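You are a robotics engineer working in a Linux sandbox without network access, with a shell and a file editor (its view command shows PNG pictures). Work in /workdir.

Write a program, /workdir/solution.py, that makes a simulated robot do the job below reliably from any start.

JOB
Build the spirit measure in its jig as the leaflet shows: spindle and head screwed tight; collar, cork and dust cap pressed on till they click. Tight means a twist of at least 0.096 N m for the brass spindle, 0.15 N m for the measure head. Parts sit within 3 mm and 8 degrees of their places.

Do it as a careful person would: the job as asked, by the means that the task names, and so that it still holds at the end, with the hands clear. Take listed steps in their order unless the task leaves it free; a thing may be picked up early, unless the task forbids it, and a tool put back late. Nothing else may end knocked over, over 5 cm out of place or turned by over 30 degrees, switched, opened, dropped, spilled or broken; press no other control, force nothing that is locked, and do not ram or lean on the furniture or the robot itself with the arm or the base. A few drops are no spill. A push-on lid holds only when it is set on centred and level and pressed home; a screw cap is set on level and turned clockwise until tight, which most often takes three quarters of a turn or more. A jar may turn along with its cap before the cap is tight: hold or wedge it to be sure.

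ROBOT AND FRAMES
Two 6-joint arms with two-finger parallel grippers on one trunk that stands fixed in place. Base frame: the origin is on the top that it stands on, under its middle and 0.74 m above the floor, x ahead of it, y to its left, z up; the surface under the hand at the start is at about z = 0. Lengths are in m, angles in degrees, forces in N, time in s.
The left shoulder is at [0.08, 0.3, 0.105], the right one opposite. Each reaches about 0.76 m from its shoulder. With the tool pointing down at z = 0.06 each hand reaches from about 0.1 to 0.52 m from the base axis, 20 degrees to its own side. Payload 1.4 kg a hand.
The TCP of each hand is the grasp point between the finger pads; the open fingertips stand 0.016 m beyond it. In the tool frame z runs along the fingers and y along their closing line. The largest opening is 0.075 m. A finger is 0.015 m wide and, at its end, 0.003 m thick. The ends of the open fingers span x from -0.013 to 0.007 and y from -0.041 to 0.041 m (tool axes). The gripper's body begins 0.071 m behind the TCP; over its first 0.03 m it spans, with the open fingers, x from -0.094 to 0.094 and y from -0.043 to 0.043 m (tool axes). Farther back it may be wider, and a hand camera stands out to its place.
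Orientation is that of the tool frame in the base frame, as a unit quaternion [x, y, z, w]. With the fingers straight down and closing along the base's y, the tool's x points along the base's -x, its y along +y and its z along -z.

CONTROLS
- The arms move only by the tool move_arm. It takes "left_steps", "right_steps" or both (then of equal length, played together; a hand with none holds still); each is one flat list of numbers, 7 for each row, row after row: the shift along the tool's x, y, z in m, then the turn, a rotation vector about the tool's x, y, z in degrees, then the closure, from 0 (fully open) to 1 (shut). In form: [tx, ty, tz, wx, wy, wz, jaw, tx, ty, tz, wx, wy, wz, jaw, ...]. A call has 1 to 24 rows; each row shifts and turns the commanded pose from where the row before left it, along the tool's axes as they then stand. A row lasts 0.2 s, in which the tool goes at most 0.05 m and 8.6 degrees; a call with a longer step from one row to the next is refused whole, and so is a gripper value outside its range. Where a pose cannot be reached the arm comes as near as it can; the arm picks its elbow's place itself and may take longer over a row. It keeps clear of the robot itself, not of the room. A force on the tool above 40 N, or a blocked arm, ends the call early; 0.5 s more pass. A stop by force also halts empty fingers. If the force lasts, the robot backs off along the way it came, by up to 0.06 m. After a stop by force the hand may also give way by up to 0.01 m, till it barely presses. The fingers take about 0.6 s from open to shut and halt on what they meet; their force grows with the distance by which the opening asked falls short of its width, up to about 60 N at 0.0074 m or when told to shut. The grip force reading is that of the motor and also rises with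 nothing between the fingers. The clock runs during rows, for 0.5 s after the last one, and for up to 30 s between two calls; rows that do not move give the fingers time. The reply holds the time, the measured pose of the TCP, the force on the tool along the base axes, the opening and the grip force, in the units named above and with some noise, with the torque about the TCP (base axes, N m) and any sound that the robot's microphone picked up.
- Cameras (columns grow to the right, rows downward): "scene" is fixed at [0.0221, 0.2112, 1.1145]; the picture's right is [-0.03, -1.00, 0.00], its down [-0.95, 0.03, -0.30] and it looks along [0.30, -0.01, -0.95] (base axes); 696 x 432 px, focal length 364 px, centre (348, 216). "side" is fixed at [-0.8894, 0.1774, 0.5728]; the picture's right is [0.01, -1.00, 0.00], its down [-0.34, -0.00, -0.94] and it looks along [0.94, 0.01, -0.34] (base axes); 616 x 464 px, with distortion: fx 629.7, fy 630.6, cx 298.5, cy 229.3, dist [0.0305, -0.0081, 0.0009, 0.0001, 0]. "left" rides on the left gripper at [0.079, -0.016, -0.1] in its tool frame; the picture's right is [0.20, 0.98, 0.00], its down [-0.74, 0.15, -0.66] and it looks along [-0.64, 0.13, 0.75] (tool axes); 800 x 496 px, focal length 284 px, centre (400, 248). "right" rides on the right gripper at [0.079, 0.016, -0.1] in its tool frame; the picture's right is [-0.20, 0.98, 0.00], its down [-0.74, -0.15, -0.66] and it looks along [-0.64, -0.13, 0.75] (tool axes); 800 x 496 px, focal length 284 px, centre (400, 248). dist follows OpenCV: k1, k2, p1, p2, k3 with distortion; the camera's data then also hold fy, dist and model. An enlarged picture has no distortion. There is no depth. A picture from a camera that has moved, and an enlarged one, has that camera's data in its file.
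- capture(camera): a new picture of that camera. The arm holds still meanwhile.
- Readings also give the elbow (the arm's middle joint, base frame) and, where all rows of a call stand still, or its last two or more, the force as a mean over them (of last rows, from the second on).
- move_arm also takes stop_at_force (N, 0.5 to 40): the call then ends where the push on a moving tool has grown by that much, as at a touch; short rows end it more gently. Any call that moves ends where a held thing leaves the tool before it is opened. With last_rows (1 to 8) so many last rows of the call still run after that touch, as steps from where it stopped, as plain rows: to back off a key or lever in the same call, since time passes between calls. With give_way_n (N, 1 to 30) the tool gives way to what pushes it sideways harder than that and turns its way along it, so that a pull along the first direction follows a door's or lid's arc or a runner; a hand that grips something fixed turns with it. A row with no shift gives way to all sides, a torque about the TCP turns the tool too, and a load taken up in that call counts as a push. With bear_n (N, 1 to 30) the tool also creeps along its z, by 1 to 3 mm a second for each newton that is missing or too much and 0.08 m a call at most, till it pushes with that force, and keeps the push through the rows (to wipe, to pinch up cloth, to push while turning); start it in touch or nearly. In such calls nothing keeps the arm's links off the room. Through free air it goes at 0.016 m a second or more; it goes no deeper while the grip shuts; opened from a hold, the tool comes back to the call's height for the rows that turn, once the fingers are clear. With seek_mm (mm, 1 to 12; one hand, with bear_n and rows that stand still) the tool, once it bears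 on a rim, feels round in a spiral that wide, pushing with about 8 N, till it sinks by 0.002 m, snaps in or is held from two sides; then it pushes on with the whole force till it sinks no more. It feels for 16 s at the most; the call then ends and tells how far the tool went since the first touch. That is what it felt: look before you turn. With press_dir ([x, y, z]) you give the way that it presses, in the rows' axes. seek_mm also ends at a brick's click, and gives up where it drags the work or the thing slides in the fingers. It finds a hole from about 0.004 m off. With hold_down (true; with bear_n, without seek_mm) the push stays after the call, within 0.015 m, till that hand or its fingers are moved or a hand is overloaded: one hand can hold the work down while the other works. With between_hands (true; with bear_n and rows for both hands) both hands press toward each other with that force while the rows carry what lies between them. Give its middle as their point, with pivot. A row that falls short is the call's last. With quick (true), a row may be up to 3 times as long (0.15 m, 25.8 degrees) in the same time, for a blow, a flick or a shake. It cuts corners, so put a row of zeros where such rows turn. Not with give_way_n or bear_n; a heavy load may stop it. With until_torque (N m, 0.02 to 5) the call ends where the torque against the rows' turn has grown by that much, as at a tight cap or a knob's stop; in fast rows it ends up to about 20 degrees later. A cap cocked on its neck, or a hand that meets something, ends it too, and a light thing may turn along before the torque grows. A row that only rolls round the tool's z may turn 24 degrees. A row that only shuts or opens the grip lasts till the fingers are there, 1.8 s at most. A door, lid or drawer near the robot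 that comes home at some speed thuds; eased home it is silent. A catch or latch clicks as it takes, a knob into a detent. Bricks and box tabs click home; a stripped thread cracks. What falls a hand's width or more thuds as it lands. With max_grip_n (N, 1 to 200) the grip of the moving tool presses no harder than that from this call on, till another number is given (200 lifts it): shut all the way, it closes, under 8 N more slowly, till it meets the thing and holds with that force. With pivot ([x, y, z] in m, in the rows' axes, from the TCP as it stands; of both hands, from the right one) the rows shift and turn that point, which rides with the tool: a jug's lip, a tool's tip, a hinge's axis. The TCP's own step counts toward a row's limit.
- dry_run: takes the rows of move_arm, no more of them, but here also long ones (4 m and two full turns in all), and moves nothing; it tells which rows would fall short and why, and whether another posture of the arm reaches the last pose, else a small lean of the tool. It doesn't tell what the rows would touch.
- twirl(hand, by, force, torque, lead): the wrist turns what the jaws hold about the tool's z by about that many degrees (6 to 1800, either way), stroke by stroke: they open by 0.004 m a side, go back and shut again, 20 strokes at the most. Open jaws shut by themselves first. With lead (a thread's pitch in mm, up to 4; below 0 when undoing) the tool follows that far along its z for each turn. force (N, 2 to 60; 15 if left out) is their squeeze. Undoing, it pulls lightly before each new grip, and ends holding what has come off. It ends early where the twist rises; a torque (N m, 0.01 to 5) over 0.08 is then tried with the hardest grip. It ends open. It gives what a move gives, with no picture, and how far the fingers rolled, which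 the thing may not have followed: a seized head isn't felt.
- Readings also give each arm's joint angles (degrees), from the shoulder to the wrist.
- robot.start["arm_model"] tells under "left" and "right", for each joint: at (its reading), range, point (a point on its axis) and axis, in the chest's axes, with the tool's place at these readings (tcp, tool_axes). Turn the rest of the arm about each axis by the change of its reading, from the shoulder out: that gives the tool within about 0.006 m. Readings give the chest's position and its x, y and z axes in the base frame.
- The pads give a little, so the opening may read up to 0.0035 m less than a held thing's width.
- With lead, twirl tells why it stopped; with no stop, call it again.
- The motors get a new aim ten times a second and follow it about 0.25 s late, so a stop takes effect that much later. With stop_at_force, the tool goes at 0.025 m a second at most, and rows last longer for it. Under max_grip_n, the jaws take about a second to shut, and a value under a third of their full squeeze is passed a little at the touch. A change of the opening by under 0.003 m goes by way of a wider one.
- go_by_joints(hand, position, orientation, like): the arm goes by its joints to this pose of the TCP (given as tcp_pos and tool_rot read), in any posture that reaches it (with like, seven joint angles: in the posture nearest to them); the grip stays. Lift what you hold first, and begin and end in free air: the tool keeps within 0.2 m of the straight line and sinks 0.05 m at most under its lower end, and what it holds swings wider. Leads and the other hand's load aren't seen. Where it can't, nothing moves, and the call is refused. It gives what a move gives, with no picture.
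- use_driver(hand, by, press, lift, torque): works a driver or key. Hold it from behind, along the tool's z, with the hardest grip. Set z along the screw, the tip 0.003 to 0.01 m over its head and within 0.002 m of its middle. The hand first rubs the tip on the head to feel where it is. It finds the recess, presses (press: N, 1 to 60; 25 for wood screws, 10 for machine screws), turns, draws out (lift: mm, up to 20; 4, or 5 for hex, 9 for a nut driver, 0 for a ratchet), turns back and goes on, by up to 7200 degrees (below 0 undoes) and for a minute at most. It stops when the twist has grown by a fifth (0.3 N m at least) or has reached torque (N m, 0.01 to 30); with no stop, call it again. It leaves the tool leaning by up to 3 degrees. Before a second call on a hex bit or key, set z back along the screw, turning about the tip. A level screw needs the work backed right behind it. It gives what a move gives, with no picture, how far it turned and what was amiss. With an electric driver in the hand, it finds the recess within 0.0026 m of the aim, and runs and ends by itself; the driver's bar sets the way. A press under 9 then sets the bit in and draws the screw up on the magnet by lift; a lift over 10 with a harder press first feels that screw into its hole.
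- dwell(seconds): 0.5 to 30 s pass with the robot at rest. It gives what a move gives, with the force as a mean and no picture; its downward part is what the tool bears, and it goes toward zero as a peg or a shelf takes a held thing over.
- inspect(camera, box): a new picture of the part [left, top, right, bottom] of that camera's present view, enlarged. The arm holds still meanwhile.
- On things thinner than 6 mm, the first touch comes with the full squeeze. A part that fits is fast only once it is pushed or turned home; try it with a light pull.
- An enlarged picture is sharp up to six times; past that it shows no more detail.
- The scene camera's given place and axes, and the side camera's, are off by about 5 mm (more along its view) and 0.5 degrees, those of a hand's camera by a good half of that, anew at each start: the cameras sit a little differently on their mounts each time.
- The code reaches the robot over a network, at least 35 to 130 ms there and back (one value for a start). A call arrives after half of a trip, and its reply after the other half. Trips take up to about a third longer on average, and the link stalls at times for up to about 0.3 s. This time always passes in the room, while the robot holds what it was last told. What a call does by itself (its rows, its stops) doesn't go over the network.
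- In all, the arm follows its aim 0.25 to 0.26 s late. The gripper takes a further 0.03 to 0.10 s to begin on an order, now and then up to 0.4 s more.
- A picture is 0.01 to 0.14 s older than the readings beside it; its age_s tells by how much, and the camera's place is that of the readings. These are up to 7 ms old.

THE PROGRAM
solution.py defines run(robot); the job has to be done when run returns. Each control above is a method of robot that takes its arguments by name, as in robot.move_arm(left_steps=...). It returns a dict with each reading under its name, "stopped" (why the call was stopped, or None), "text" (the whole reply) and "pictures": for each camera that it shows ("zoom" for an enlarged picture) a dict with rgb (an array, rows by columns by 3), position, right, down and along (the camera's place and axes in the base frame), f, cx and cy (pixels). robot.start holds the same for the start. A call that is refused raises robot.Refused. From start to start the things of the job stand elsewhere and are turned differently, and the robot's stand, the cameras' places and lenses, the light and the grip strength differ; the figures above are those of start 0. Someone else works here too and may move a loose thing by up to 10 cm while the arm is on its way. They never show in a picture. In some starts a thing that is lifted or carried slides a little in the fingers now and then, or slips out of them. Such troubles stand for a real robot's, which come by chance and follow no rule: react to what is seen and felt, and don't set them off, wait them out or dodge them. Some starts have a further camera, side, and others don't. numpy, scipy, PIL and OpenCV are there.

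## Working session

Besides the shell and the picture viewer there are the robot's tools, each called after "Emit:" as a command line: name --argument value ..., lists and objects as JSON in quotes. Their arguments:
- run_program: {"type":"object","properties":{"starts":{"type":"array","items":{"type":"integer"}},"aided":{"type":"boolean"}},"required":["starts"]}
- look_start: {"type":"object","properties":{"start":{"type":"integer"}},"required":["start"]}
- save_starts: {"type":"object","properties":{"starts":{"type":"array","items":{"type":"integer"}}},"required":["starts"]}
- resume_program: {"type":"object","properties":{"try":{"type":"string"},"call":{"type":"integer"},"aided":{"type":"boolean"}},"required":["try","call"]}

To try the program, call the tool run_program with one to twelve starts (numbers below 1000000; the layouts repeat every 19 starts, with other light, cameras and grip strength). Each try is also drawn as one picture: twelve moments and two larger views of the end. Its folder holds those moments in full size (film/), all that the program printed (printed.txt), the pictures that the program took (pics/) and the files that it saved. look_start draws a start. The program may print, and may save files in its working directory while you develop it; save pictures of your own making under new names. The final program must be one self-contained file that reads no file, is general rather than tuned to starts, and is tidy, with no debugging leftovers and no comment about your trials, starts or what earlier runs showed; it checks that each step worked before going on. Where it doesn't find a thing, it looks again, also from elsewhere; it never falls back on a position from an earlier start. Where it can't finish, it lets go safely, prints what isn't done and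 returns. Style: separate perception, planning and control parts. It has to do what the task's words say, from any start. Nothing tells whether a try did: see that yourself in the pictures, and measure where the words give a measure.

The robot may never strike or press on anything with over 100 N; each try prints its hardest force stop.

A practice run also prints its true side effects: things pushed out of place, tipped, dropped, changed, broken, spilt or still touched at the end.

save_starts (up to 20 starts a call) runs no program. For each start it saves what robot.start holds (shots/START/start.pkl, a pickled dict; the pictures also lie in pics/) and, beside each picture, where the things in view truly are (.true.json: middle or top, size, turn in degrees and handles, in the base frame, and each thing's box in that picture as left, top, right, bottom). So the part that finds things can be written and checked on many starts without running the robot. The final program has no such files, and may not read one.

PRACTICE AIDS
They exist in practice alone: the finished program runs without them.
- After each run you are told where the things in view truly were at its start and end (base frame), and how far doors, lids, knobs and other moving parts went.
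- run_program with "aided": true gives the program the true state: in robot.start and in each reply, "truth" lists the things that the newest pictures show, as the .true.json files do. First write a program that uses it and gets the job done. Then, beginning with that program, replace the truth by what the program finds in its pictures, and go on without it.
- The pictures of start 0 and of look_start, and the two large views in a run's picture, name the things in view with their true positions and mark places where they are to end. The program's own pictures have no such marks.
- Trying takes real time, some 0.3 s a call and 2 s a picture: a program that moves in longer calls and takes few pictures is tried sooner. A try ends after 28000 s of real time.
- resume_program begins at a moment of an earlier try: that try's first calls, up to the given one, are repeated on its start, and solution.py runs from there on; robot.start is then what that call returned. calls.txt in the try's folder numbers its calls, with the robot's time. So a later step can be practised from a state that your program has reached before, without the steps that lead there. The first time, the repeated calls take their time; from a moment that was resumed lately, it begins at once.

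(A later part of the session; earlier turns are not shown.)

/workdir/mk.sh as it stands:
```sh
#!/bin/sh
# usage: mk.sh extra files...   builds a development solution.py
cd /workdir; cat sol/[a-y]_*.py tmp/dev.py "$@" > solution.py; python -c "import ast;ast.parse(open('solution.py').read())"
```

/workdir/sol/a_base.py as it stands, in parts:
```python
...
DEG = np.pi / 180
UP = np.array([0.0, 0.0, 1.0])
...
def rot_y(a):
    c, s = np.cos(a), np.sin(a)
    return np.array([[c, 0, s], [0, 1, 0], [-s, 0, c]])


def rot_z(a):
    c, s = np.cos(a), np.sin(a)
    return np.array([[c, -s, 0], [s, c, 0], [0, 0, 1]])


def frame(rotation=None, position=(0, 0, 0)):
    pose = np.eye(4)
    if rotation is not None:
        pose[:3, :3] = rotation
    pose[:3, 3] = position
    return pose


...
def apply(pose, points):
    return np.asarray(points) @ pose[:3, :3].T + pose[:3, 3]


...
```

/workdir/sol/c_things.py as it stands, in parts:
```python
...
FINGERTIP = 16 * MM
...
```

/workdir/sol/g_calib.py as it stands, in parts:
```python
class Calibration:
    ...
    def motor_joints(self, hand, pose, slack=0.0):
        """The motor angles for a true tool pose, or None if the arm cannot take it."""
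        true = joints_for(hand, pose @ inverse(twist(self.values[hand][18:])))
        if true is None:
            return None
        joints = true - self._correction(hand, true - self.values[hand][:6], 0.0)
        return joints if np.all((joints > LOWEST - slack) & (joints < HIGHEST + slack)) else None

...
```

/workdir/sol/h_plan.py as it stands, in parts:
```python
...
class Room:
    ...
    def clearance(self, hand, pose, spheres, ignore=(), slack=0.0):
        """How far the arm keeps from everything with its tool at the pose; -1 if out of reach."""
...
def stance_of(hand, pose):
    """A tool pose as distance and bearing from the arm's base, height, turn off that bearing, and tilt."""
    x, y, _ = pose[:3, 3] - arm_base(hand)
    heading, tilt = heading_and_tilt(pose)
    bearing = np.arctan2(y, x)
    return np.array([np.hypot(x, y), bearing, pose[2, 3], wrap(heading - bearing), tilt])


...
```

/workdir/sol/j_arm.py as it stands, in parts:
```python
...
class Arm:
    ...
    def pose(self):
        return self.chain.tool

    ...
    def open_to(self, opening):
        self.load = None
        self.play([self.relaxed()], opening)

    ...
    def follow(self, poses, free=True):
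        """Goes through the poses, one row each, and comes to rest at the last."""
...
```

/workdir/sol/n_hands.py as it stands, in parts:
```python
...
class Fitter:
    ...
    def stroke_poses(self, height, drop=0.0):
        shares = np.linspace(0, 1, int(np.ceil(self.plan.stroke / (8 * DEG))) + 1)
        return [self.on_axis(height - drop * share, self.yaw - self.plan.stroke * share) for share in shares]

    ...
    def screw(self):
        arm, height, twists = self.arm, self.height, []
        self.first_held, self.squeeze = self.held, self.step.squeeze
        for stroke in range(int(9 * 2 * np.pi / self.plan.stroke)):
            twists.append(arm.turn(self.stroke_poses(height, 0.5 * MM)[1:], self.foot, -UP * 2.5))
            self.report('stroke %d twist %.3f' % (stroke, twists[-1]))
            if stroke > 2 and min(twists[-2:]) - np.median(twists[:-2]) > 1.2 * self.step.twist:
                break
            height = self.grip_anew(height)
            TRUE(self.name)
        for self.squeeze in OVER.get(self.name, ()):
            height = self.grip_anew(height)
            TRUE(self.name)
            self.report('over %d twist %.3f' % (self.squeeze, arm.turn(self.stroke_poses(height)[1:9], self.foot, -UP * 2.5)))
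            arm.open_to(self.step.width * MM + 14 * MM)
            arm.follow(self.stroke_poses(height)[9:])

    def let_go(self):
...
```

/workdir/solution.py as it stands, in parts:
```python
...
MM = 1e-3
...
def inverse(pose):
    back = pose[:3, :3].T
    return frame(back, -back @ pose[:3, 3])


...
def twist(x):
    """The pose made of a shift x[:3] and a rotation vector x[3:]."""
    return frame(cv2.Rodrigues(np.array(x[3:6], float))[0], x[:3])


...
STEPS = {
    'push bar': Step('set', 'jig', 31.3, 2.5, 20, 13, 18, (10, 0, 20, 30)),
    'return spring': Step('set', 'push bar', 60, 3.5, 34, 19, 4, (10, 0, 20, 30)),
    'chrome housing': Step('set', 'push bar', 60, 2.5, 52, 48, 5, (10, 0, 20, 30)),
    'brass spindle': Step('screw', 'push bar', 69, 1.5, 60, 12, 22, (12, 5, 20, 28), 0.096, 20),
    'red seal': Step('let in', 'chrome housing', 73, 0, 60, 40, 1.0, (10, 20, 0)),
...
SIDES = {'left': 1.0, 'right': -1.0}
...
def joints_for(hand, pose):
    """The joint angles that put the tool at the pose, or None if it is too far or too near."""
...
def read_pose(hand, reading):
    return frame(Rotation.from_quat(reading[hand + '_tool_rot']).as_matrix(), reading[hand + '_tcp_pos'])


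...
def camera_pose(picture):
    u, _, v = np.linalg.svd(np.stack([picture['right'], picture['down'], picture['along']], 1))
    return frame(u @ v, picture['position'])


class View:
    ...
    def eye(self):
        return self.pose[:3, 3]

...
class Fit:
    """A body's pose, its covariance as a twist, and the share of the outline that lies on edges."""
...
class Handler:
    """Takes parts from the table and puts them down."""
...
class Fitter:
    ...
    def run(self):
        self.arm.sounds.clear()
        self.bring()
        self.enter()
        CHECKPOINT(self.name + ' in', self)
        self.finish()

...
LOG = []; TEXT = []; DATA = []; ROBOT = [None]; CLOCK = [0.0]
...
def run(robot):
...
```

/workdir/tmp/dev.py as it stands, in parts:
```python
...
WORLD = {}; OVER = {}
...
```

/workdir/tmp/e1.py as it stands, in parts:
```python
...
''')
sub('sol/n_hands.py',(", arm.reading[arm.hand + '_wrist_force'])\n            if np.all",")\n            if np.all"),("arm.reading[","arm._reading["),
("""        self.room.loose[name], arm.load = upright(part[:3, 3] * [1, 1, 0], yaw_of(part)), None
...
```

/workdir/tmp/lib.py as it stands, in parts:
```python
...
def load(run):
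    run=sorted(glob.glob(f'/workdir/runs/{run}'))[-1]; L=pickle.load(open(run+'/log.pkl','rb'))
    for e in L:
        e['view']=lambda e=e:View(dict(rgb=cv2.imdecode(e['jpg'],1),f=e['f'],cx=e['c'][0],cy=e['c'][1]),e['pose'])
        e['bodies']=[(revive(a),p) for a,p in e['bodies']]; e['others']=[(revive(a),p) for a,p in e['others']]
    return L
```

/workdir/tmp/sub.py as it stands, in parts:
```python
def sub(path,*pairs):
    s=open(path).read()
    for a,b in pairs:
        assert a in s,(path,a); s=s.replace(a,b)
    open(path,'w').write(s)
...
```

```bash
cd /workdir && cat sol/h_plan.py sol/i_carry.py sol/l_survey.py; cat tmp/fake.py | head -60
```

```text
# ======================================================================================
# Planning
# ======================================================================================

def hand_spheres(hand, opening):
    """Spheres (x, y, z, radius) in the tool frame that cover the fingers, the gripper and its camera."""
    spheres = []
    for back in np.array([0, 8, 16, 24, 33, 42, 51, 60, 68, 80]) * MM:
        width, thickness = (np.interp(back, Fingers.BACK, v) for v in (Fingers.WIDTH, Fingers.THICKNESS))
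        radius = min(thickness / 2, 8 * MM)
        for x in np.linspace(radius, width - radius, int(width / max(7 * MM, 1.5 * radius)) + 2):
            for y in {radius, thickness - radius}:
                spheres += [(Fingers.EDGE - x, side * (opening / 2 + y), FINGERTIP - radius - back, radius)
                            for side in (-1, 1)]
    spheres += [(x, y, -.088, .018) for x in np.linspace(-.09, .005, 5) for y in (-.035, 0, .035)]
    spheres += [(-.044, 0, z, .045) for z in (-.12, -.15)] + [(-.044, 0, z, .058) for z in (-.18, -.23)]
    spheres += [(x, -.016 * SIDES[hand], -.103, r) for x, r in ((.08, .02), (.05, .012), (.02, .012))]
    return np.array(spheres)


def load_spheres(shape, pose):
    """Spheres that cover a held part, whose pose is given in the tool frame."""
    around = np.array([rot_z(a)[:, 0] for a in np.arange(8) * np.pi / 4])
    points = [around * (shape.radius - 3 * MM) + UP * 3 * MM, [UP * (shape.height - 3 * MM)]]
    if shape.bar is not None:
        points.append([[x, 0, 3 * MM] for x in np.linspace(-1, 1, 9) * shape.extent])
    points = apply(pose, np.vstack(points))
    return np.c_[points, np.full(len(points), 3 * MM)]


def link_spheres(chain):
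    """Spheres that cover the upper arm and the forearm."""
    t = np.linspace(0, 1, 7)[:, None]
    points = np.vstack([chain.points[k] + (chain.points[k + 1] - chain.points[k]) * t for k in (1, 2)])
    return np.c_[points, np.repeat([.045, .06], 7)]


def moved_spheres(pose, spheres):
    return np.c_[apply(pose, spheres[:, :3]), spheres[:, 3]]


def outside(*excess):
    """The distance from a box-like body, given how far a point is beyond each pair of its faces."""
    excess = np.array(excess)
    return np.linalg.norm(np.maximum(excess, 0), axis=0) + np.minimum(excess.max(0), 0)


def box_distance(points, pose, half_x, half_y, top):
    x, y, z = apply(inverse(pose), points).T
    return outside(abs(x) - half_x, abs(y) - half_y, z - top)


def part_distance(points, shape, pose):
    x, y, z = apply(inverse(pose), points).T
    foot = shape.corners[shape.corners[:, 0] > 0.85 * shape.radius, 1].max()
    stem = shape.corners[shape.corners[:, 1] >= min(foot + 1 * MM, shape.height), 0].max()
    radial = np.hypot(x, y)
    distance = np.minimum(outside(radial - shape.radius, z - foot, -z), outside(radial - stem, z - shape.height, -z))
    if shape.bar is not None:
        distance = np.minimum(distance, box_distance(points, pose, shape.bar[0], shape.bar[1], shape.bar[3]))
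    return distance


class Room:
    """What stands where, and how far a set of spheres keeps from it."""
    FAR = 0.04
    WALL = 0.47    # from the jig, which is bolted to the bench, toward the leaflet

    def __init__(self, calibration):
        self.calibration = calibration
        self.leaflet = self.rest = None
        self.loose = {}
        self.built = {}
        self.arms = {}

    @property
    def jig(self):
        return self.calibration.jig

    def bodies(self, ignore=()):
        """The (shape, pose) of every part that is loose or in the jig."""
        poses = {**self.loose, **{name: self.jig @ pose for name, pose in self.built.items()}}
        return [(SHAPES[name], pose) for name, pose in poses.items() if name not in ignore]

    def distances(self, spheres, ignore=()):
        """For each sphere its distance from the nearest thing that stands on the table."""
        points = spheres[:, :3]
        found = [np.full(len(points), 1.0), np.hypot(points[:, 0], points[:, 1]) - 0.055]
        found += [box_distance(points, upright(arm_base(hand) * [1, 1, 0]), .04, .105, .01) for hand in SIDES]
        if self.leaflet is not None:
            x, y, z = apply(inverse(self.leaflet), points).T
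            found.append(outside(abs(x) - 0.225, (-0.1 - y) * 0.852 + z * 0.524, z - 0.27, y - 0.13))
            backward = self.jig[:3, 1] * np.sign(self.jig[:3, 1] @ self.leaflet[:3, 1])
            found.append(self.WALL - (points - self.jig[:3, 3]) @ backward)
        if self.jig is not None and 'jig' not in ignore:
            found += [box_distance(points, self.jig, *Jig.HALF, Jig.BOLT[2]),
                      box_distance(points, self.jig, *Jig.BLOCK[:2], Jig.TOP)]
        if self.rest is not None and 'rest' not in ignore:
            found.append(box_distance(points, self.rest, .077, .032, REST_HEIGHT))
        low, high = points.min(0) - 0.17, points.max(0) + 0.17
        found += [part_distance(points, shape, pose) for shape, pose in self.bodies(ignore)
                  if np.all((pose[:3, 3] > low) & (pose[:3, 3] < high + 0.05))]
        return np.min(found, 0) - spheres[:, 3]

    def clearance(self, hand, pose, spheres, ignore=(), slack=0.0):
        """How far the arm keeps from everything with its tool at the pose; -1 if out of reach."""
        joints = self.calibration.motor_joints(hand, pose, slack)
        if joints is None:
            return -1.0
        links, tool = link_spheres(Chain(hand, joints)), moved_spheres(pose, spheres)
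        bulk = tool[tool[:, 3] > 7 * MM]
        found = [self.distances(np.vstack([tool, links[8:]]), ignore).min(), self.FAR,
                 2 * (bulk[:, 2] - bulk[:, 3]).min(),
                 gap(bulk, np.vstack([links[:5], np.r_[arm_base(hand) * [1, 1, .4], .05]]))]
        found += [gap(np.vstack([bulk, links]), other) - 0.02 for name, other in self.arms.items() if name != hand]
        return min(found)


def gap(some, others):
    """The least distance between two sets of spheres."""
    return (np.linalg.norm(some[:, None, :3] - others[:, :3], axis=2) - some[:, 3:] - others[:, 3]).min()


def stance_of(hand, pose):
    """A tool pose as distance and bearing from the arm's base, height, turn off that bearing, and tilt."""
    x, y, _ = pose[:3, 3] - arm_base(hand)
    heading, tilt = heading_and_tilt(pose)
    bearing = np.arctan2(y, x)
    return np.array([np.hypot(x, y), bearing, pose[2, 3], wrap(heading - bearing), tilt])


def pose_of(hand, stance):
    distance, bearing, height, turn, tilt = stance
    position = arm_base(hand) * [1, 1, 0] + rot_z(bearing)[:, 0] * distance + UP * height
    return tool_pose(position, bearing + turn, tilt)


def stance_path(hand, stances, step=32 * MM, turn=6 * DEG):
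    """Poses through the stances in steps that fit into one row each."""
    poses = []
    for a, b in zip(stances, stances[1:]):
        distance, bearing, height, twisting, tilt = b - a
        length = np.linalg.norm([distance, bearing * max(a[0], b[0]), height])
        count = int(np.ceil(max(length / step, np.hypot(bearing + twisting, tilt) / turn) - 0.02))
        poses += [pose_of(hand, a + (b - a) * k / count) for k in range(1, count + 1)]
    return poses


def straight_path(start, goal, step):
    move = untwist(inverse(start) @ goal)
    count = max(1, int(np.ceil(max(np.linalg.norm(move[:3]) / step, np.linalg.norm(move[3:]) / (5 * DEG)))))
    return [start @ twist(move * k / count) for k in range(1, count + 1)]


def raised(room, hand, stance, height, distance):
    """The nearest stance within reach that is at least that high and at most that far out."""
    for nearer in (0, .03, .06, .1):
        for straighten in (1, .5, 0):
            for more_tilt in np.arange(0, 56, 5) * DEG:
                other = np.array([min(stance[0], distance) - nearer, stance[1], max(stance[2], height),
                                  stance[3] * straighten, stance[4] + more_tilt])
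                joints = room.calibration.motor_joints(hand, pose_of(hand, other))
                if joints is not None and joints[3] < 81 * DEG and joints[2] > 28 * DEG:
                    return other
    return stance


def tilted_into_reach(room, hand, pose):
    """The pose, tilted about the fingertips by as little as keeps the wrist off its end."""
    tip = frame(None, UP * FINGERTIP)
    for more_tilt in np.arange(0, 40, 1.0) * DEG:
        other = pose @ tip @ frame(rot_y(-more_tilt)) @ inverse(tip)
        if room.calibration.motor_joints(hand, other) is not None:
            return other
    return pose


def plan_route(room, hand, start, goal, spheres):
    """Poses that lead through free air from the start to the goal, as low and direct as is safe."""
    a, b = stance_of(hand, start), stance_of(hand, goal)
    at_start, at_goal = (room.clearance(hand, pose_of(hand, s), spheres, slack=np.pi) for s in (a, b))
    best, best_margin = None, -12 * MM
    for height, distance in ((0, 9), (.1, 9), (.125, 9), (.15, 9), (.1, .3), (.18, 9), (.15, .3), (.21, 9),
                             (.15, .22), (.24, 9), (.21, .3), (.24, .22), (.3, .3)):
        via = [raised(room, hand, s, h, d) for s, h, d in
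               ((a, height, 9), (a, height, distance), (b, height, distance), (b, height, 9))] if height else []
        poses, margin = stance_path(hand, [a, *via, b]) or [goal], 1.0
        for pose, following in zip(poses, poses[1:] + [goal]):
            for probe in (pose, pose @ twist(untwist(inverse(pose) @ following) / 2)):
                wanted = min(20 * MM, *(least - 2 * MM + 0.3 * np.linalg.norm((probe - end)[:3, 3])
                                        for least, end in ((max(at_start, -0.1), start), (max(at_goal, -0.03), goal))))
                margin = min(margin, room.clearance(hand, probe, spheres, slack=3.5 * DEG) - wanted)
            if margin <= best_margin:
                break
        if margin >= 0:
            return poses
        if margin > best_margin:
            best, best_margin = poses, margin
    if best is None:
        raise Failure(f'the {hand} hand has no free way')
    return best


def parking_pose(room, hand):
    """A folded pose, turned away from the other arm as far as the room allows."""
    spheres = hand_spheres(hand, FULL_OPENING)
    poses = [pose_of(hand, [distance, SIDES[hand] * bearing * DEG, .13, 0, 0])
             for bearing in (75, 55, 95, 35, 15, -5, -25) for distance in (.2, .15)]
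    return max(poses, key=lambda pose: room.clearance(hand, pose, spheres))


def viewing_poses(room, hand, target, ranges):
    """Free poses whose tool points at the target from one of the ranges."""
    spheres, bearing = hand_spheres(hand, FULL_OPENING), stance_of(hand, frame(None, target))[1]
    poses = [tool_pose(target, bearing + turn * DEG, tilt * DEG) @ frame(None, -UP * distance)
             for turn in (0, -25, 25, -50, 50, -75, 75) for tilt in (0, 15, 30, 45, 58) for distance in ranges]
    return [pose for pose in poses if pose[2, 3] > 0.11 and room.clearance(hand, pose, spheres) > 0.035]


def calibration_poses(room, hand, count):
    """Views of the jig from postures that differ as much as they can."""
    poses = viewing_poses(room, hand, room.jig[:3, 3], (.12, .15, .19, .24, .3))
    if not poses:
        return []
    joints = np.array([room.calibration.motor_joints(hand, pose) for pose in poses]) * [1.5, 1, 1, 1, 1, .6]
    distances = np.array([np.linalg.norm((pose - room.jig)[:3, 3]) for pose in poses])
    chosen = [int(np.argmin(abs(joints[:, 4]) + abs(joints[:, 5]) + 8 * abs(distances - 0.17)))]
    while len(chosen) < min(count, len(poses)):
        novelty = np.linalg.norm(joints[:, None] - joints[chosen], axis=2).min(1)
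        chosen.append(int(np.argmax(novelty / (0.1 + distances))))
    return [poses[k] for k in chosen[:1] + sorted(chosen[1:], key=lambda k: joints[k, 5])]



def stack_top(room):
    return max([Jig.TOP] + [pose[2, 3] + SHAPES[name].height for name, pose in room.built.items()])


def grasp_pose(name, part, heading, tilt):
    """The tool's pose on a standing part. The more it tilts, the nearer to their corner the pads take it."""
    corner = part[:3, 3] + UP * STEPS[name].grip * MM
    corner -= rot_z(heading)[:, 0] * Fingers.EDGE * max(0.0, 1 - tilt / (45 * DEG))
    return tool_pose(corner, heading, tilt) @ frame(None, (-Fingers.EDGE, 0, -FINGERTIP))


def wide_opening(name):
    """The opening with which the fingers pass a part."""
    return min(STEPS[name].width * MM + 18 * MM, FULL_OPENING)


@dataclass
class Grasp:
    """A way to take a part from the table or to put it there; retreat leads from it into free air."""
    hand: str
    heading: float
    tilt: float
    pose: np.ndarray
    retreat: np.ndarray
    cost: float

    @property
    def hover(self):
        return shifted(self.pose, self.retreat)


def posture_cost(room, hand, pose):
    """Grows as the wrist turns and as the joints near their ends."""
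    joints = room.calibration.motor_joints(hand, pose, np.pi)
    near_end = np.maximum(0, 1 - np.minimum(joints - LOWEST, HIGHEST - joints) / (10 * DEG))
    return 0.5 * (joints[4] ** 2 + joints[5] ** 2) + (near_end ** 2).sum()


def plan_grasp(room, hand, name, part, heading, tilt):
    """The grasp with that heading and tilt, or None if there is no room for it."""
    pose, spheres = grasp_pose(name, part, heading, tilt), hand_spheres(hand, wide_opening(name))
    ignore = (name, 'rest') if part[2, 3] > REST_HEIGHT / 2 else (name,)
    clearance = room.clearance(hand, pose, spheres, ignore)
    if clearance < 3 * MM:
        return None
    rise = max(SHAPES[name].height - STEPS[name].grip * MM + 22 * MM, 50 * MM)
    for slant in dict.fromkeys((0.0, tilt / 2, tilt)):
        retreat = (UP - rot_z(heading)[:, 0] * np.tan(slant)) * rise
        retreat *= min(1, 0.09 / np.linalg.norm(retreat))
        least = min(room.clearance(hand, shifted(pose, retreat * share), spheres, ignore) for share in (.25, .5, 1))
        if least >= 3 * MM:
            tight = max(0, 1 - min(least, clearance) / (20 * MM))
            cost = posture_cost(room, hand, pose) + 3 * tight ** 2 + slant
            return Grasp(hand, heading, tilt, pose, retreat, cost)
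    return None


def grasps(room, hand, name, part, tilt):
    """All grasps of a standing part with that tilt, best first."""
    bearing = stance_of(hand, part)[1]
    found = (plan_grasp(room, hand, name, part, bearing + turn * DEG, tilt) for turn in range(-90, 91, 15))
    return sorted((grasp for grasp in found if grasp), key=lambda grasp: grasp.cost)


@dataclass
class Fitting:
    """The yaw at which a held part goes down the jig's axis, and how far it can be turned from there."""
    yaw: float
    stroke: float
    cost: float


def plan_fitting(room, hand, name, held):
    """The best way to bring a part that is held so into the jig, or None."""
    step, spheres = STEPS[name], hand_spheres(hand, wide_opening(name))

    def cost_at(yaw):
        poses = [upright(room.jig[:3, 3] + UP * height, yaw) @ inverse(held)
                 for height in (stack_top(room) + 8 * MM, step.seat * MM)]
        clearance = min(room.clearance(hand, pose, spheres, ('jig', name, *room.built)) for pose in poses)
        if clearance < 8 * MM:
            return np.inf
        return posture_cost(room, hand, poses[0]) + 3 * max(0, 1 - clearance / (25 * MM)) ** 2

    ahead = stance_of(hand, room.jig)[1] - heading_and_tilt(inverse(held))[0]
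    if step.action == 'screw':
        yaws = ahead + np.arange(-90, 91, 15) * DEG
        costs = [cost_at(yaw) for yaw in yaws]
        options = [Fitting(yaws[j], yaws[j] - yaws[i], max(costs[i:j + 1]) / 4 + 3 / (yaws[j] - yaws[i]) - 1.3)
                   for i in range(len(yaws)) for j in range(i + 4, len(yaws))]
    elif SHAPES[name].bar is not None:
        options = [Fitting(yaw, 0.0, cost_at(yaw)) for yaw in yaw_of(room.jig) + np.array([0, np.pi])]
    else:
        options = [Fitting(yaw, 0.0, cost_at(yaw)) for yaw in ahead + np.arange(-60, 61, 20) * DEG]
    return min((option for option in options if option.cost < np.inf), key=lambda option: option.cost, default=None)


def plan_direct(room, name, part, hands):
    """The best grasp from which the part can go straight into the jig, or None."""
    options = []
    for hand in hands:
        for rank, tilt in enumerate(np.array(STEPS[name].tilts) * DEG):
            for grasp in grasps(room, hand, name, part, tilt)[:None if SHAPES[name].bar is not None else 1]:
                fitting = plan_fitting(room, hand, name, inverse(grasp.pose) @ part)
                if fitting is not None:
                    far = stance_of(hand, room.jig)[0]
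                    options.append((grasp.cost + fitting.cost + 0.4 * rank + 3 * far, grasp))
    return min(options, key=lambda option: option[0], default=(0, None))[1]


def free_spots(room, name, margin):
    """Places on the table, near the jig and clear of everything, where a part may be put down."""
    spots = work_area(0.03, room.jig[:3, 3], 0.3)
    spots = spots[spots[:, 0] > 0.1]
    spheres = np.c_[spots + UP * 5 * MM, np.full(len(spots), SHAPES[name].extent)]
    return spots[room.distances(spheres, (name,)) > margin]


def plan_relay(room, name, hands):
    """A grasp of a loose part and one for putting it down where it can be taken into the jig."""
    part = room.loose[name]
    takes = []
    for hand in hands:
        for tilt in np.array([10, 0, 20, 30, 40, 50, 58, 65]) * DEG:
            takes += [(grasp.cost + 2 * tilt ** 2, grasp) for grasp in grasps(room, hand, name, part, tilt)[:1]]
    builder = min(hands, key=lambda hand: stance_of(hand, room.jig)[0])
    for _, take in sorted(takes, key=lambda option: option[0]):
        for margin in (45 * MM, 25 * MM):
            spots = free_spots(room, name, margin)
            reaches = np.array([np.linalg.norm((spots - arm_base(hand))[:, :2], axis=1) for hand in (take.hand, builder)])
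            order = np.argsort(abs(reaches[0] - 0.3 - 0.25 * take.tilt) + 2 * abs(reaches[1] - 0.3)
                               + 0.3 * np.linalg.norm(spots - part[:3, 3], axis=1))
            for spot in spots[order[:25]]:
                for put in grasps(room, take.hand, name, upright(spot), take.tilt)[:1]:
                    placed = upright(spot, yaw_of(part) + put.heading - take.heading)
                    if plan_direct(room, name, placed, hands):
                        return take, put
    raise Failure(f'no hand can bring the {name} to the jig')

def blind_spots(view, groups):
    """The pixels of a view that are covered by groups of spheres."""
    mask = np.zeros(view.rgb.shape[:2], np.uint8)
    for spheres in groups:
        depths = view.depths(spheres[:, :3])
        for (x, y), depth, radius in zip(view.pixels(spheres[:, :3]), depths, spheres[:, 3]):
            if depth > 2 * radius and max(abs(x), abs(y)) < 9999:
                cv2.circle(mask, (int(x), int(y)), int(view.focal * radius / depth) + 2, 1, -1)
    return mask


def finger_mask(view, arm):
    """The pixels of a hand camera's view that its own fingers cover."""
    mask = np.zeros(view.rgb.shape[:2], np.uint8)
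    for side in (-1, 1):
        sections = [[(Fingers.EDGE - x, side * (arm.opening / 2 + y), Fingers.TIP - back)
                     for x in (0, width) for y in (0, thickness)]
                    for back, width, thickness in zip(Fingers.BACK, Fingers.WIDTH, Fingers.THICKNESS)]
        for lower, upper in zip(sections, sections[1:]):
            pixels = view.pixels(apply(arm.pose, lower + upper))
            cv2.fillConvexPoly(mask, cv2.convexHull(pixels.astype(np.int32)), 1)
    return cv2.dilate(mask, np.ones((5, 5), np.uint8))


class Lookout:
    """Takes the pictures from which the room and the arms' errors are learned."""
    JIG_CORNERS = level_border(.065, .04, .005, .065)

    def __init__(self, robot, room, arms):
        self.robot, self.room, self.arms = robot, room, arms

    def hand_sight(self, arm, points=None, margin=10 * MM):
        view = arm.look(points, margin)
        return Colours(view, finger_mask(view, arm))

    def scene_sight(self, zoom=1):
        """The scene camera's view, pieced together from enlarged tiles over the work area."""
        view = View(self.robot.capture(camera='scene')['pictures']['scene'])
        if zoom > 1:
            width, height = view.size
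            mosaic = cv2.resize(view.rgb, None, fx=zoom, fy=zoom, interpolation=cv2.INTER_LINEAR)
            wanted = view.pixels(work_area(0.04, self.room.jig[:3, 3], 0.48))
            for column, row in sorted({tuple(tile) for tile in (wanted[view.shows(wanted)] * zoom // view.size).astype(int)}):
                box = [int(v) // zoom for v in (column * width, row * height, (column + 1) * width, (row + 1) * height)]
                tile = self.robot.inspect(camera='scene', box=box)['pictures']['zoom']
                scale = view.focal * zoom / tile['f']
                x, y = view.centre * zoom - np.array([tile['cx'], tile['cy']]) * scale + (scale - 1) / 2
                cv2.warpAffine(np.asarray(tile['rgb'], np.float32), np.array([[scale, 0, x], [0, scale, y]]),
                               mosaic.shape[1::-1], mosaic, cv2.INTER_LINEAR, cv2.BORDER_TRANSPARENT)
            view = View(dict(rgb=mosaic, f=view.focal * zoom, cx=view.centre[0] * zoom, cy=view.centre[1] * zoom), view.pose)
        return Colours(view, blind_spots(view, [arm.bulk() * [1, 1, 1, 0.8] for arm in self.arms.values()]))

    def measure_mount(self, arm):
        """Finds where the hand's camera sits from how it sees the fingers."""
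        tool, spread = inverse(arm.mount), np.repeat([3 * MM, 0.3 * DEG], 3)
        for opening in (FULL_OPENING, 20 * MM, 45 * MM):
            arm.open_to(opening)
            tips = apply(arm.pose, [(0, y * (opening / 2 + 10 * MM), z) for y in (-1, 1) for z in (-.025, .015)])
            view, edges = arm.look(tips), FingerEdges(arm.opening)
            fit = fit_outline(view, edges, view.pose @ tool, spread, search=8 * MM)
            fit = fit_outline(view, edges, view.pose @ tool, spread, start=fit.pose)
            note('mount', arm.hand, fit.support, untwist(arm._given_mount @ inverse(view.pose) @ fit.pose) * 1000, view=view, bodies=[(edges, fit.pose)])
            if fit.support > 0.45:
                tool, spread = inverse(view.pose) @ fit.pose, fit.covariance * 1.5
                arm.mount = inverse(tool)
        return np.ndim(spread) == 2

    def sight_jig(self, arm):
        """Takes a picture of the jig and learns from it; False if the jig was not made out."""
        room, calibration = self.room, self.room.calibration
        first = calibration.count(arm.hand) == 0
        doubt = 50 * MM if first else 25 * MM
        view = arm.look(apply(room.jig, self.JIG_CORNERS), doubt * 0.8)
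        fit = fit_jig(view, room.jig, [arm.fingers, *room.bodies()], doubt)
        note('jig', arm.hand, fit.support, untwist(inverse(room.jig) @ fit.pose) * np.repeat([1000, 1 / DEG], 3), view=view, bodies=[(Jig(), fit.pose)])
        if fit.support < 0.48:
            return False
        calibration.learn(arm.hand, arm.joints, arm.sense, fit)
        return True

    def calibrate(self, arm):
        measured = False
        for count in (VIEWS, 2 * VIEWS):
            for pose in calibration_poses(self.room, arm.hand, count):
                arm.travel(pose)
                measured = measured or self.measure_mount(arm)
                if measured:
                    self.sight_jig(arm)
                if self.room.calibration.count(arm.hand) >= VIEWS:
                    return
        if self.room.calibration.count(arm.hand) < 2:
            raise Failure(f'the {arm.hand} hand could not find its bearings on the jig')

    def park(self, arm):
        arm.travel(parking_pose(self.room, arm.hand))
        self.room.arms[arm.hand] = arm.bulk()

    def find_fixtures(self, sights):
        room = self.room
        jig = find_jig(sights)
        if jig is not None:
            room.calibration.set_rough_jig(jig)
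            room.leaflet = find_leaflet(sights, jig)

# a crude stand-in robot for catching programming errors
exec(open('solution.py').read())
import sys,os
class Fake:
    class Refused(Exception): pass
    def __init__(s,n):
        s.start=pickle.load(open(f'/workdir/shots/{n}/start.pkl','rb')); s.r=dict(s.start); s.p={h:read_pose(h,s.r) for h in SIDES}
        s.m={h:inverse(s.p[h])@camera_pose(s.r['pictures'][h]) for h in SIDES}
    def move_arm(s,**k):
        for h in SIDES:
            rows=np.reshape(k.get(h+'_steps',[]),(-1,7)); assert len(rows)<=24
            for r in rows:
                assert np.linalg.norm(r[:3])<=.05 and np.linalg.norm(r[3:6])<=8.6
                s.p[h]=s.p[h]@twist(np.r_[r[:3],np.radians(r[3:6])]); s.r[h+'_gripper_width']=.075*(1-r[6]); s.r['time_s']+=.2
            q=np.degrees(joints_for(h,s.p[h])); g=SIDES[h]
            s.r.update({h+'_tcp_pos':s.p[h][:3,3],h+'_tool_rot':Rotation.from_matrix(s.p[h][:3,:3]).as_quat(),h+'_joint angles':[-g*q[0],q[1],0,q[2],q[3],90-g*q[4],-g*q[5]]})
        s.r['time_s']+=.6; s.r['text']=''; return dict(s.r)
    def capture(s,camera):
        p=dict(s.start['pictures'][camera])
        if camera in SIDES: C=s.p[camera]@s.m[camera]; p.update(position=C[:3,3],right=C[:3,0],down=C[:3,1],along=C[:3,2])
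        return dict(pictures={camera:p},text='')
    def inspect(s,camera,box):
        p=s.capture(camera)['pictures'][camera]; H,W=p['rgb'].shape[:2]; k=W/(box[2]-box[0])
        p.update(rgb=cv2.resize(p['rgb'][box[1]:box[3],box[0]:box[2]],(W,H)),f=p['f']*k,cx=(p['cx']-box[0])*k,cy=(p['cy']-box[1])*k)
        return dict(pictures={'zoom':p},text='')
os.chdir('/tmp'); t=time.time()
try: run(Fake(int(sys.argv[1])))
finally: print('\n'.join(TEXT),time.time()-t)
```

```bash
cd /workdir && cat > tmp/fake2.py <<'EOF'
# stand-in robot with stubbed vision, for catching programming errors in planning and control
exec(open('solution.py').read())
import sys,os
N=int(sys.argv[1]); LAY=pickle.load(open('/workdir/tmp/layouts.pkl','rb'))[N%19]
class Fake:
    class Refused(Exception): pass
    def __init__(s,n):
        s.start=pickle.load(open(f'/workdir/shots/{n}/start.pkl','rb')); s.start['truth']=list(LAY.values()); s.r=dict(s.start); s.p={h:read_pose(h,s.r) for h in SIDES}
        s.m={h:inverse(s.p[h])@camera_pose(s.r['pictures'][h]) for h in SIDES}; s.r['stopped']=None
    def upd(s,h):
        q=np.degrees(joints_for(h,s.p[h])); g=SIDES[h]
        s.r.update({h+'_tcp_pos':s.p[h][:3,3],h+'_tool_rot':Rotation.from_matrix(s.p[h][:3,:3]).as_quat(),h+'_joint angles':[-g*q[0],q[1],0,q[2],q[3],90-g*q[4],-g*q[5]]})
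    def move_arm(s,**k):
        for h in SIDES:
            rows=np.reshape(k.get(h+'_steps',[]),(-1,7)); assert len(rows)<=24
            for r in rows:
                assert np.linalg.norm(r[:3])<=.05 and np.linalg.norm(r[3:6])<=8.6
                s.p[h]=s.p[h]@twist(np.r_[r[:3],np.radians(r[3:6])]); s.r[h+'_gripper_width']=.075*(1-r[6]) or STEPS[CUR[0]].width*MM; s.r['time_s']+=.2
            if len(rows): s.upd(h)
        s.r['time_s']+=.6; s.r['text']=''; return dict(s.r)
    def capture(s,camera):
        p=dict(s.start['pictures'][camera])
        if camera in SIDES: C=s.p[camera]@s.m[camera]; p.update(position=C[:3,3],right=C[:3,0],down=C[:3,1],along=C[:3,2])
        return dict(pictures={camera:p},text='')
    def inspect(s,camera,box):
        p=s.capture(camera)['pictures'][camera]; H,W=p['rgb'].shape[:2]; k=W/(box[2]-box[0])
        p.update(rgb=cv2.resize(p['rgb'][box[1]:box[3],box[0]:box[2]],(W,H)),f=p['f']*k,cx=(p['cx']-box[0])*k,cy=(p['cy']-box[1])*k)
        return dict(pictures={'zoom':p},text='')
CUR=[None]
_take=Handler.take
def take(self,arm,name,grasp): CUR[0]=name; return _take(self,arm,name,grasp)
Handler.take=take
def fit_outline(view,shape,guess,spread,*a,**k): return Fit(guess, spread.copy() if np.ndim(spread)==2 else np.diag(np.square(spread)), .9, 100)
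def fit_jig(view,guess,others,doubt): return Fit(guess,np.eye(6)*1e-6,.9,100)
_note=note
def note(*w,**k):
    _note(*w)
    if 'view' in k: LOG.append({})
os.chdir('/tmp'); t=time.time()
try: run(Fake(N))
finally: open('/tmp/fake_notes.txt','w').write('\n'.join(TEXT)); print('\n'.join(l[:200] for l in TEXT if any(w in l for w in ('=====','grasp','relay','FAIL','stroke 1 ','lag','over 30')))[:5000],time.time()-t, CLOCK)
EOF
timeout 550 python tmp/fake2.py 13 2>&1 | tail -70
```

```text
FAILED the right hand cannot reach that far
   73 ===== push bar
   73 grasp right 10.00 -10.34
  104 ===== return spring
  104 grasp right 10.00 46.23
  125 ===== chrome housing
  130 grasp left 20.00 -1.66
  165 ===== brass spindle
  175 grasp right 12.00 17.26
  200 lag [ 0.06 -2.23  0.57 -1.39 -1.39 -1.  ] [-0.    0.03 -0.04  0.22  0.02  1.02]
  215 lag [ 0.06 -2.23  0.57 -1.39 -1.39 -1.  ] [-0.    0.03 -0.04  0.22  0.02  1.02]
  215 stroke 1 twist -0.189 h 51.15 off [-7.3   1.27] lean 3.13 w 12.00 [0.6, -0.2, -0.1] [-0. -0.  0. -0.  0. -0.]
  230 lag [ 0.06 -2.23  0.57 -1.38 -1.39 -1.  ] [-0.    0.03 -0.04  0.22  0.02  1.02]
  245 lag [ 0.06 -2.23  0.57 -1.38 -1.39 -1.  ] [-0.    0.03 -0.04  0.22  0.02  1.02]
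  260 lag [ 0.06 -2.23  0.57 -1.38 -1.39 -1.  ] [-0.    0.03 -0.04  0.22  0.02  1.02]
  275 lag [ 0.06 -2.23  0.57 -1.38 -1.39 -1.  ] [-0.    0.03 -0.04  0.22  0.02  1.02]
  290 lag [ 0.06 -2.23  0.57 -1.38 -1.39 -1.  ] [-0.    0.03 -0.04  0.22  0.02  1.02]
  305 lag [ 0.06 -2.23  0.57 -1.38 -1.39 -1.  ] [-0.    0.03 -0.04  0.22  0.02  1.02]
  320 lag [ 0.06 -2.23  0.57 -1.38 -1.39 -1.  ] [-0.    0.03 -0.04  0.22  0.02  1.02]
  335 lag [ 0.06 -2.23  0.57 -1.38 -1.39 -1.  ] [-0.    0.03 -0.04  0.22  0.02  1.02]
  350 lag [ 0.06 -2.23  0.57 -1.38 -1.39 -1.  ] [-0.    0.03 -0.04  0.22  0.02  1.02]
  365 lag [ 0.06 -2.23  0.57 -1.38 -1.39 -1.  ] [-0.    0.03 -0.04  0.22  0.02  1.02]
  380 lag [ 0.06 -2.23  0.57 -1.38 -1.39 -1.  ] [-0.    0.03 -0.04  0.22  0.02  1.02]
  395 lag [ 0.06 -2.23  0.57 -1.38 -1.39 -1.  ] [-0.    0.03 -0.04  0.22  0.02  1.02]
  410 lag [ 0.06 -2.23  0.57 -1.37 -1.39 -1.  ] [-0.    0.03 -0.04  0.22  0.02  1.02]
  425 lag [ 0.06 -2.23  0.57 -1.37 -1.39 -1.  ] [-0.    0.03 -0.04  0.22  0.02  1.02]
  440 lag [ 0.06 -2.23  0.57 -1.37 -1.39 -1.  ] [-0.    0.03 -0.04  0.22  0.02  1.02]
  455 lag [ 0.06 -2.23  0.57 -1.37 -1.39 -1.  ] [-0.    0.03 -0.04  0.22  0.02  1.02]
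  479 lag [ 0.56  0.54 -2.12  1.06 -1.18 -1.04] [-0.02 -0.02  0.02 -0.11  0.18  0.97]
  479 over 30 twist -0.162 h 53.44 off [-8.69  2.18] lean 1.14 w 12.00 [0.6, -0.2, -0.1] [ 0. -0.  0. -0.  0.  0.]
  496 lag [ 0.56  0.54 -2.12  1.06 -1.18 -1.04] [-0.02 -0.02  0.02 -0.11  0.18  0.97]
  513 lag [ 0.56  0.54 -2.12  1.06 -1.18 -1.04] [-0.02 -0.02  0.02 -0.11  0.18  0.97]
  521 ===== red seal
  521 grasp right 10.00 44.15
  547 ===== sight tube
  547 grasp right 10.00 74.73
  568 ===== green seal
  568 grasp right 20.00 50.11
  593 ===== measure head
  593 grasp right 12.00 -27.24
  620 lag [ 0.07 -2.35  0.56 -1.38 -1.39 -1.  ] [-0.    0.03 -0.04  0.22  0.02  1.02]
  635 lag [ 0.07 -2.35  0.56 -1.38 -1.39 -1.  ] [-0.    0.03 -0.04  0.22  0.02  1.02]
  635 stroke 1 twist -0.186 h 93.77 off [-6.11  0.08] lean 3.24 w 44.00 [0.6, -0.2, -0.1] [ 0. -0.  0. -0.  0.  0.]
  650 lag [ 0.07 -2.35  0.56 -1.37 -1.39 -1.  ] [-0.    0.03 -0.04  0.22  0.02  1.02]
  665 lag [ 0.07 -2.35  0.56 -1.37 -1.39 -1.  ] [-0.    0.03 -0.04  0.22  0.02  1.02]
  680 lag [ 0.07 -2.35  0.56 -1.37 -1.39 -1.  ] [-0.    0.03 -0.04  0.22  0.02  1.02]
  695 lag [ 0.07 -2.35  0.56 -1.37 -1.39 -1.  ] [-0.    0.03 -0.04  0.22  0.02  1.02]
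  710 lag [ 0.07 -2.35  0.56 -1.37 -1.39 -1.  ] [-0.    0.03 -0.04  0.22  0.02  1.02]
  725 lag [ 0.07 -2.35  0.56 -1.36 -1.39 -1.  ] [-0.    0.03 -0.04  0.22  0.02  1.02]
  740 lag [ 0.07 -2.35  0.56 -1.36 -1.39 -1.  ] [-0.    0.03 -0.04  0.22  0.02  1.02]
  755 lag [ 0.07 -2.35  0.56 -1.36 -1.39 -1.  ] [-0.    0.03 -0.04  0.22  0.02  1.02]
  770 lag [ 0.07 -2.35  0.56 -1.36 -1.39 -1.  ] [-0.    0.03 -0.04  0.22  0.02  1.02]
  785 lag [ 0.07 -2.35  0.56 -1.36 -1.39 -1.  ] [-0.    0.03 -0.04  0.22  0.02  1.02]
  800 lag [ 0.07 -2.35  0.56 -1.36 -1.39 -1.  ] [-0.    0.03 -0.04  0.22  0.02  1.02]
  815 lag [ 0.07 -2.35  0.56 -1.36 -1.39 -1.  ] [-0.    0.03 -0.04  0.22  0.02  1.02]
  830 lag [ 0.07 -2.35  0.56 -1.35 -1.39 -1.  ] [-0.    0.03 -0.04  0.22  0.02  1.02]
  845 lag [ 0.07 -2.35  0.56 -1.35 -1.39 -1.  ] [-0.    0.03 -0.04  0.22  0.02  1.02]
  860 lag [ 0.07 -2.35  0.56 -1.35 -1.39 -1.  ] [-0.    0.03 -0.04  0.22  0.02  1.02]
  875 lag [ 0.07 -2.35  0.56 -1.35 -1.39 -1.  ] [-0.    0.03 -0.04  0.22  0.02  1.02]
  887 ===== copper collar
  887 grasp right 18.00 -12.53
  887 FAILURE copper collar the right hand has no free way 13.571262836456299 [888.4000000000535]
```

```bash
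cd /workdir && tail -12 /tmp/fake_notes.txt | cut -c1-200; cat >> tmp/fake2.py <<'EOF'
room=WORLD['room']
for h,a in WORLD['arms'].items(): print(h, a.joints/DEG, stance_of(h,a.pose)*[1,1/DEG,1,1/DEG,1/DEG], stance_of(h,room.jig)[:2])
EOF
sed -i 's/^finally: open/finally: open/' tmp/fake2.py; timeout 550 python tmp/fake2.py 13 2>&1 | tail -2
```

```text
  883 seat measure head 0.90 [  0.     0.   103.39] [0. 0.]
  884 shut h 103.39 off [-0.11  0.18] lean 0.03 w 44.00 [0.6, -0.2, -0.1] [-0. -0.  0. -0.  0.  0.]
  884    true measure head [0.0, 0.062] yaw 43.00 tilt 0 [0.262, -0.404]
  887 SHORT [ 0.    0.01 -0.01  4.05  0.   -0.  ]
  887 stack 0.90 [0. 0. 0. 0. 0. 0.]
  887 seat measure head 0.90 [  0.   0. 104.] [0. 0.]
  887    true measure head [0.0, 0.062] yaw 43.00 tilt 0 [0.262, -0.404]
  887 ===== copper collar
  887 checkpoint copper collar call 516
  887 grasp right 18.00 -12.53
  887 FAILURE copper collar the right hand has no free way
  887   at [ 0.33 -0.14  0.19] opening 0.06
left [ 75.15  -6.3  108.91  77.    -0.15  -0.15] [ 0.2  75.    0.13  0.   -0.06] [ 0.51 -1.04]
right [ 32.59   8.24  79.37  87.5  -12.08 -88.88] [ 0.32 30.89  0.19 90.3  12.02] [0.3  0.54]
```

```bash
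cd /workdir && cat tmp/sub.py && python - <<'EOF'
import sys; sys.path.insert(0,'tmp')
from sub import *
sub('sol/h_plan.py','''    tip = frame(None, UP * FINGERTIP)
    for more_tilt in np.arange(0, 40, 1.0) * DEG:
        other = pose @ tip @ frame(rot_y(-more_tilt)) @ inverse(tip)
        if room.calibration.motor_joints(hand, other) is not None:
            return other
    return pose
''','''    tip = frame(None, apply(pose, UP * FINGERTIP))
    for axis in (pose[:3, 1], rot_z(stance_of(hand, pose)[1])[:, 1]):
        for more_tilt in np.arange(0, 40, 1.0) * DEG:
            other = tip @ twist(np.r_[0, 0, 0, -axis * more_tilt]) @ inverse(tip) @ pose
            if room.calibration.motor_joints(hand, other) is not None:
                return other
    return pose
''')
sub('sol/h_plan.py','''    best, best_margin = None, -12 * MM
''','''    best, best_margin = None, -12 * MM
    slack = (3.5 if room.calibration.motor_joints(hand, start) is not None else 7) * DEG
''')
sub('sol/h_plan.py','room.clearance(hand, probe, spheres, slack=3.5 * DEG)','room.clearance(hand, probe, spheres, slack=slack)')
sub('sol/n_hands.py','''            arm.follow(self.stroke_poses(height)[9:])
''','''            arm.follow(self.stroke_poses(height)[8:])
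        arm.open_to(self.step.width * MM + 14 * MM)
        self.held = self.first_held
        back = self.stroke_poses(height)[::-1]
        arm.follow(back[:1 + int(np.argmin([abs(stance_of(arm.hand, pose)[3]) for pose in back]))])
''')
EOF
./mk.sh tmp/run_b.py; for n in 13 9; do timeout 550 python tmp/fake2.py $n 2>&1 | grep -v 'lag\|stroke\|over' | tail -32; done
```

```text
def sub(path,*pairs):
    s=open(path).read()
    for a,b in pairs:
        assert a in s,(path,a); s=s.replace(a,b)
    open(path,'w').write(s)
def between(path,start,end,new):
    s=open(path).read(); a=s.index(start); b=s.index(end,a) if end else len(s)
    open(path,'w').write(s[:a]+new+s[b:])
FAILED the right hand cannot reach that far
   73 ===== push bar
   73 grasp right 10.00 -10.34
  104 ===== return spring
  104 grasp right 10.00 46.23
  125 ===== chrome housing
  130 grasp left 20.00 -1.66
  165 ===== brass spindle
  175 grasp right 12.00 17.26
  521 ===== red seal
  521 grasp right 10.00 44.15
  547 ===== sight tube
  547 grasp right 10.00 74.73
  568 ===== green seal
  568 grasp right 20.00 50.11
  593 ===== measure head
  593 grasp right 12.00 -27.24
  887 ===== copper collar
  887 grasp right 18.00 -12.53
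  887 FAILURE copper collar the right hand has no free way 12.58888053894043 [888.4000000000535]
left [ 75.15  -6.3  108.91  77.    -0.15  -0.15] [ 0.2  75.    0.13  0.   -0.06] [ 0.51 -1.04]
right [ 32.59   8.24  79.37  87.5  -12.08 -88.88] [ 0.32 30.89  0.19 90.3  12.02] [0.3  0.54]
FAILED the right hand cannot reach that far
   80 ===== push bar
   80 grasp right 10.00 55.38
  116 ===== return spring
  116 grasp right 10.00 64.17
  138 ===== chrome housing
  138 grasp right 10.00 34.37
  156 ===== brass spindle
  156 grasp right 12.00 51.06
  451 ===== red seal
  451 grasp right 10.00 73.15
  477 ===== sight tube
  477 grasp right 10.00 9.35
  499 ===== green seal
  506 grasp left 10.00 -11.09
  541 ===== measure head
  551 grasp right 12.00 16.44
  908 ===== copper collar
  908 grasp right 18.00 50.06
  908 FAILURE copper collar the right hand has no free way 16.341561794281006 [909.4000000000601]
left [ 75.15  -6.38 108.91  76.79   0.15   0.15] [ 0.2  75.    0.13 -0.    0.03] [ 0.42 -1.01]
right [46.3  14.4  71.8  87.5  11.4  73.34] [  0.34  47.8    0.19 -75.17  12.62] [0.33 0.83]Traceback (most recent call last):
  File "<stdin>", line 3, in <module>
  File "/workdir/tmp/sub.py", line 3, in sub
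    for a,b in pairs:
        ^^^
ValueError: too many values to unpack (expected 2)
```

```bash
cd /workdir && cat > tmp/sub.py <<'EOF'
def sub(path,*pairs):
    if isinstance(pairs[0],str): pairs=[pairs]
    s=open(path).read()
    for a,b in pairs:
        assert a in s,(path,a); s=s.replace(a,b)
    open(path,'w').write(s)
def between(path,start,end,new):
    s=open(path).read(); a=s.index(start); b=s.index(end,a) if end else len(s)
    open(path,'w').write(s[:a]+new+s[b:])
EOF
python - <<'EOF'
import sys; sys.path.insert(0,'tmp')
from sub import *
sub('sol/h_plan.py','''    tip = frame(None, UP * FINGERTIP)
    for more_tilt in np.arange(0, 40, 1.0) * DEG:
        other = pose @ tip @ frame(rot_y(-more_tilt)) @ inverse(tip)
        if room.calibration.motor_joints(hand, other) is not None:
            return other
    return pose
''','''    tip = frame(None, apply(pose, UP * FINGERTIP))
    for axis in (pose[:3, 1], rot_z(stance_of(hand, pose)[1])[:, 1]):
        for more_tilt in np.arange(0, 40, 1.0) * DEG:
            other = tip @ twist(np.r_[0, 0, 0, -axis * more_tilt]) @ inverse(tip) @ pose
            if room.calibration.motor_joints(hand, other) is not None:
                return other
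    return pose
''')
sub('sol/h_plan.py','''    best, best_margin = None, -12 * MM
''','''    best, best_margin = None, -12 * MM
    slack = (3.5 if room.calibration.motor_joints(hand, start) is not None else 7) * DEG
''')
sub('sol/h_plan.py','room.clearance(hand, probe, spheres, slack=3.5 * DEG)','room.clearance(hand, probe, spheres, slack=slack)')
sub('sol/n_hands.py','''            arm.follow(self.stroke_poses(height)[9:])
''','''            arm.follow(self.stroke_poses(height)[8:])
        arm.open_to(self.step.width * MM + 14 * MM)
        self.held = self.first_held
        back = self.stroke_poses(height)[::-1]
        arm.follow(back[:1 + int(np.argmin([abs(stance_of(arm.hand, pose)[3]) for pose in back]))])
''')
EOF
./mk.sh tmp/run_b.py; for n in 13 9; do timeout 550 python tmp/fake2.py $n 2>&1 | grep -v 'lag\|stroke\|over' | tail -12; done
```

```text
  571 ===== green seal
  571 grasp right 20.00 50.11
  596 ===== measure head
  596 grasp right 12.00 -27.24
  900 ===== copper collar
  900 grasp right 18.00 -12.53
  937 ===== tapered cork
  937 grasp right 18.00 2.52
  972 ===== dust cap
  972 grasp right 12.00 12.27 14.596321105957031 [1012.8000000000744]
left [ 75.15  -6.3  108.91  77.    -0.15  -0.15] [ 0.2  75.    0.13  0.   -0.06] [ 0.51 -1.04]
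right [-75.15  -6.32 108.95  76.8   -0.15  -0.15] [  0.2  -75.     0.13   0.    -0.07] [0.3  0.54]
  507 ===== green seal
  514 grasp left 10.00 -11.09
  550 ===== measure head
  560 grasp right 12.00 16.44
  922 ===== copper collar
  922 grasp right 18.00 50.06
  959 ===== tapered cork
  959 grasp right 18.00 -20.74
  996 ===== dust cap
  996 grasp right 18.00 -13.34 18.721888542175293 [1041.0000000000816]
left [ 75.15  -6.38 108.91  76.79   0.15   0.15] [ 0.2  75.    0.13 -0.    0.03] [ 0.42 -1.01]
right [-75.15  -6.31 108.95  76.8   -0.15  -0.15] [  0.2  -75.     0.13   0.    -0.09] [0.33 0.83]
```

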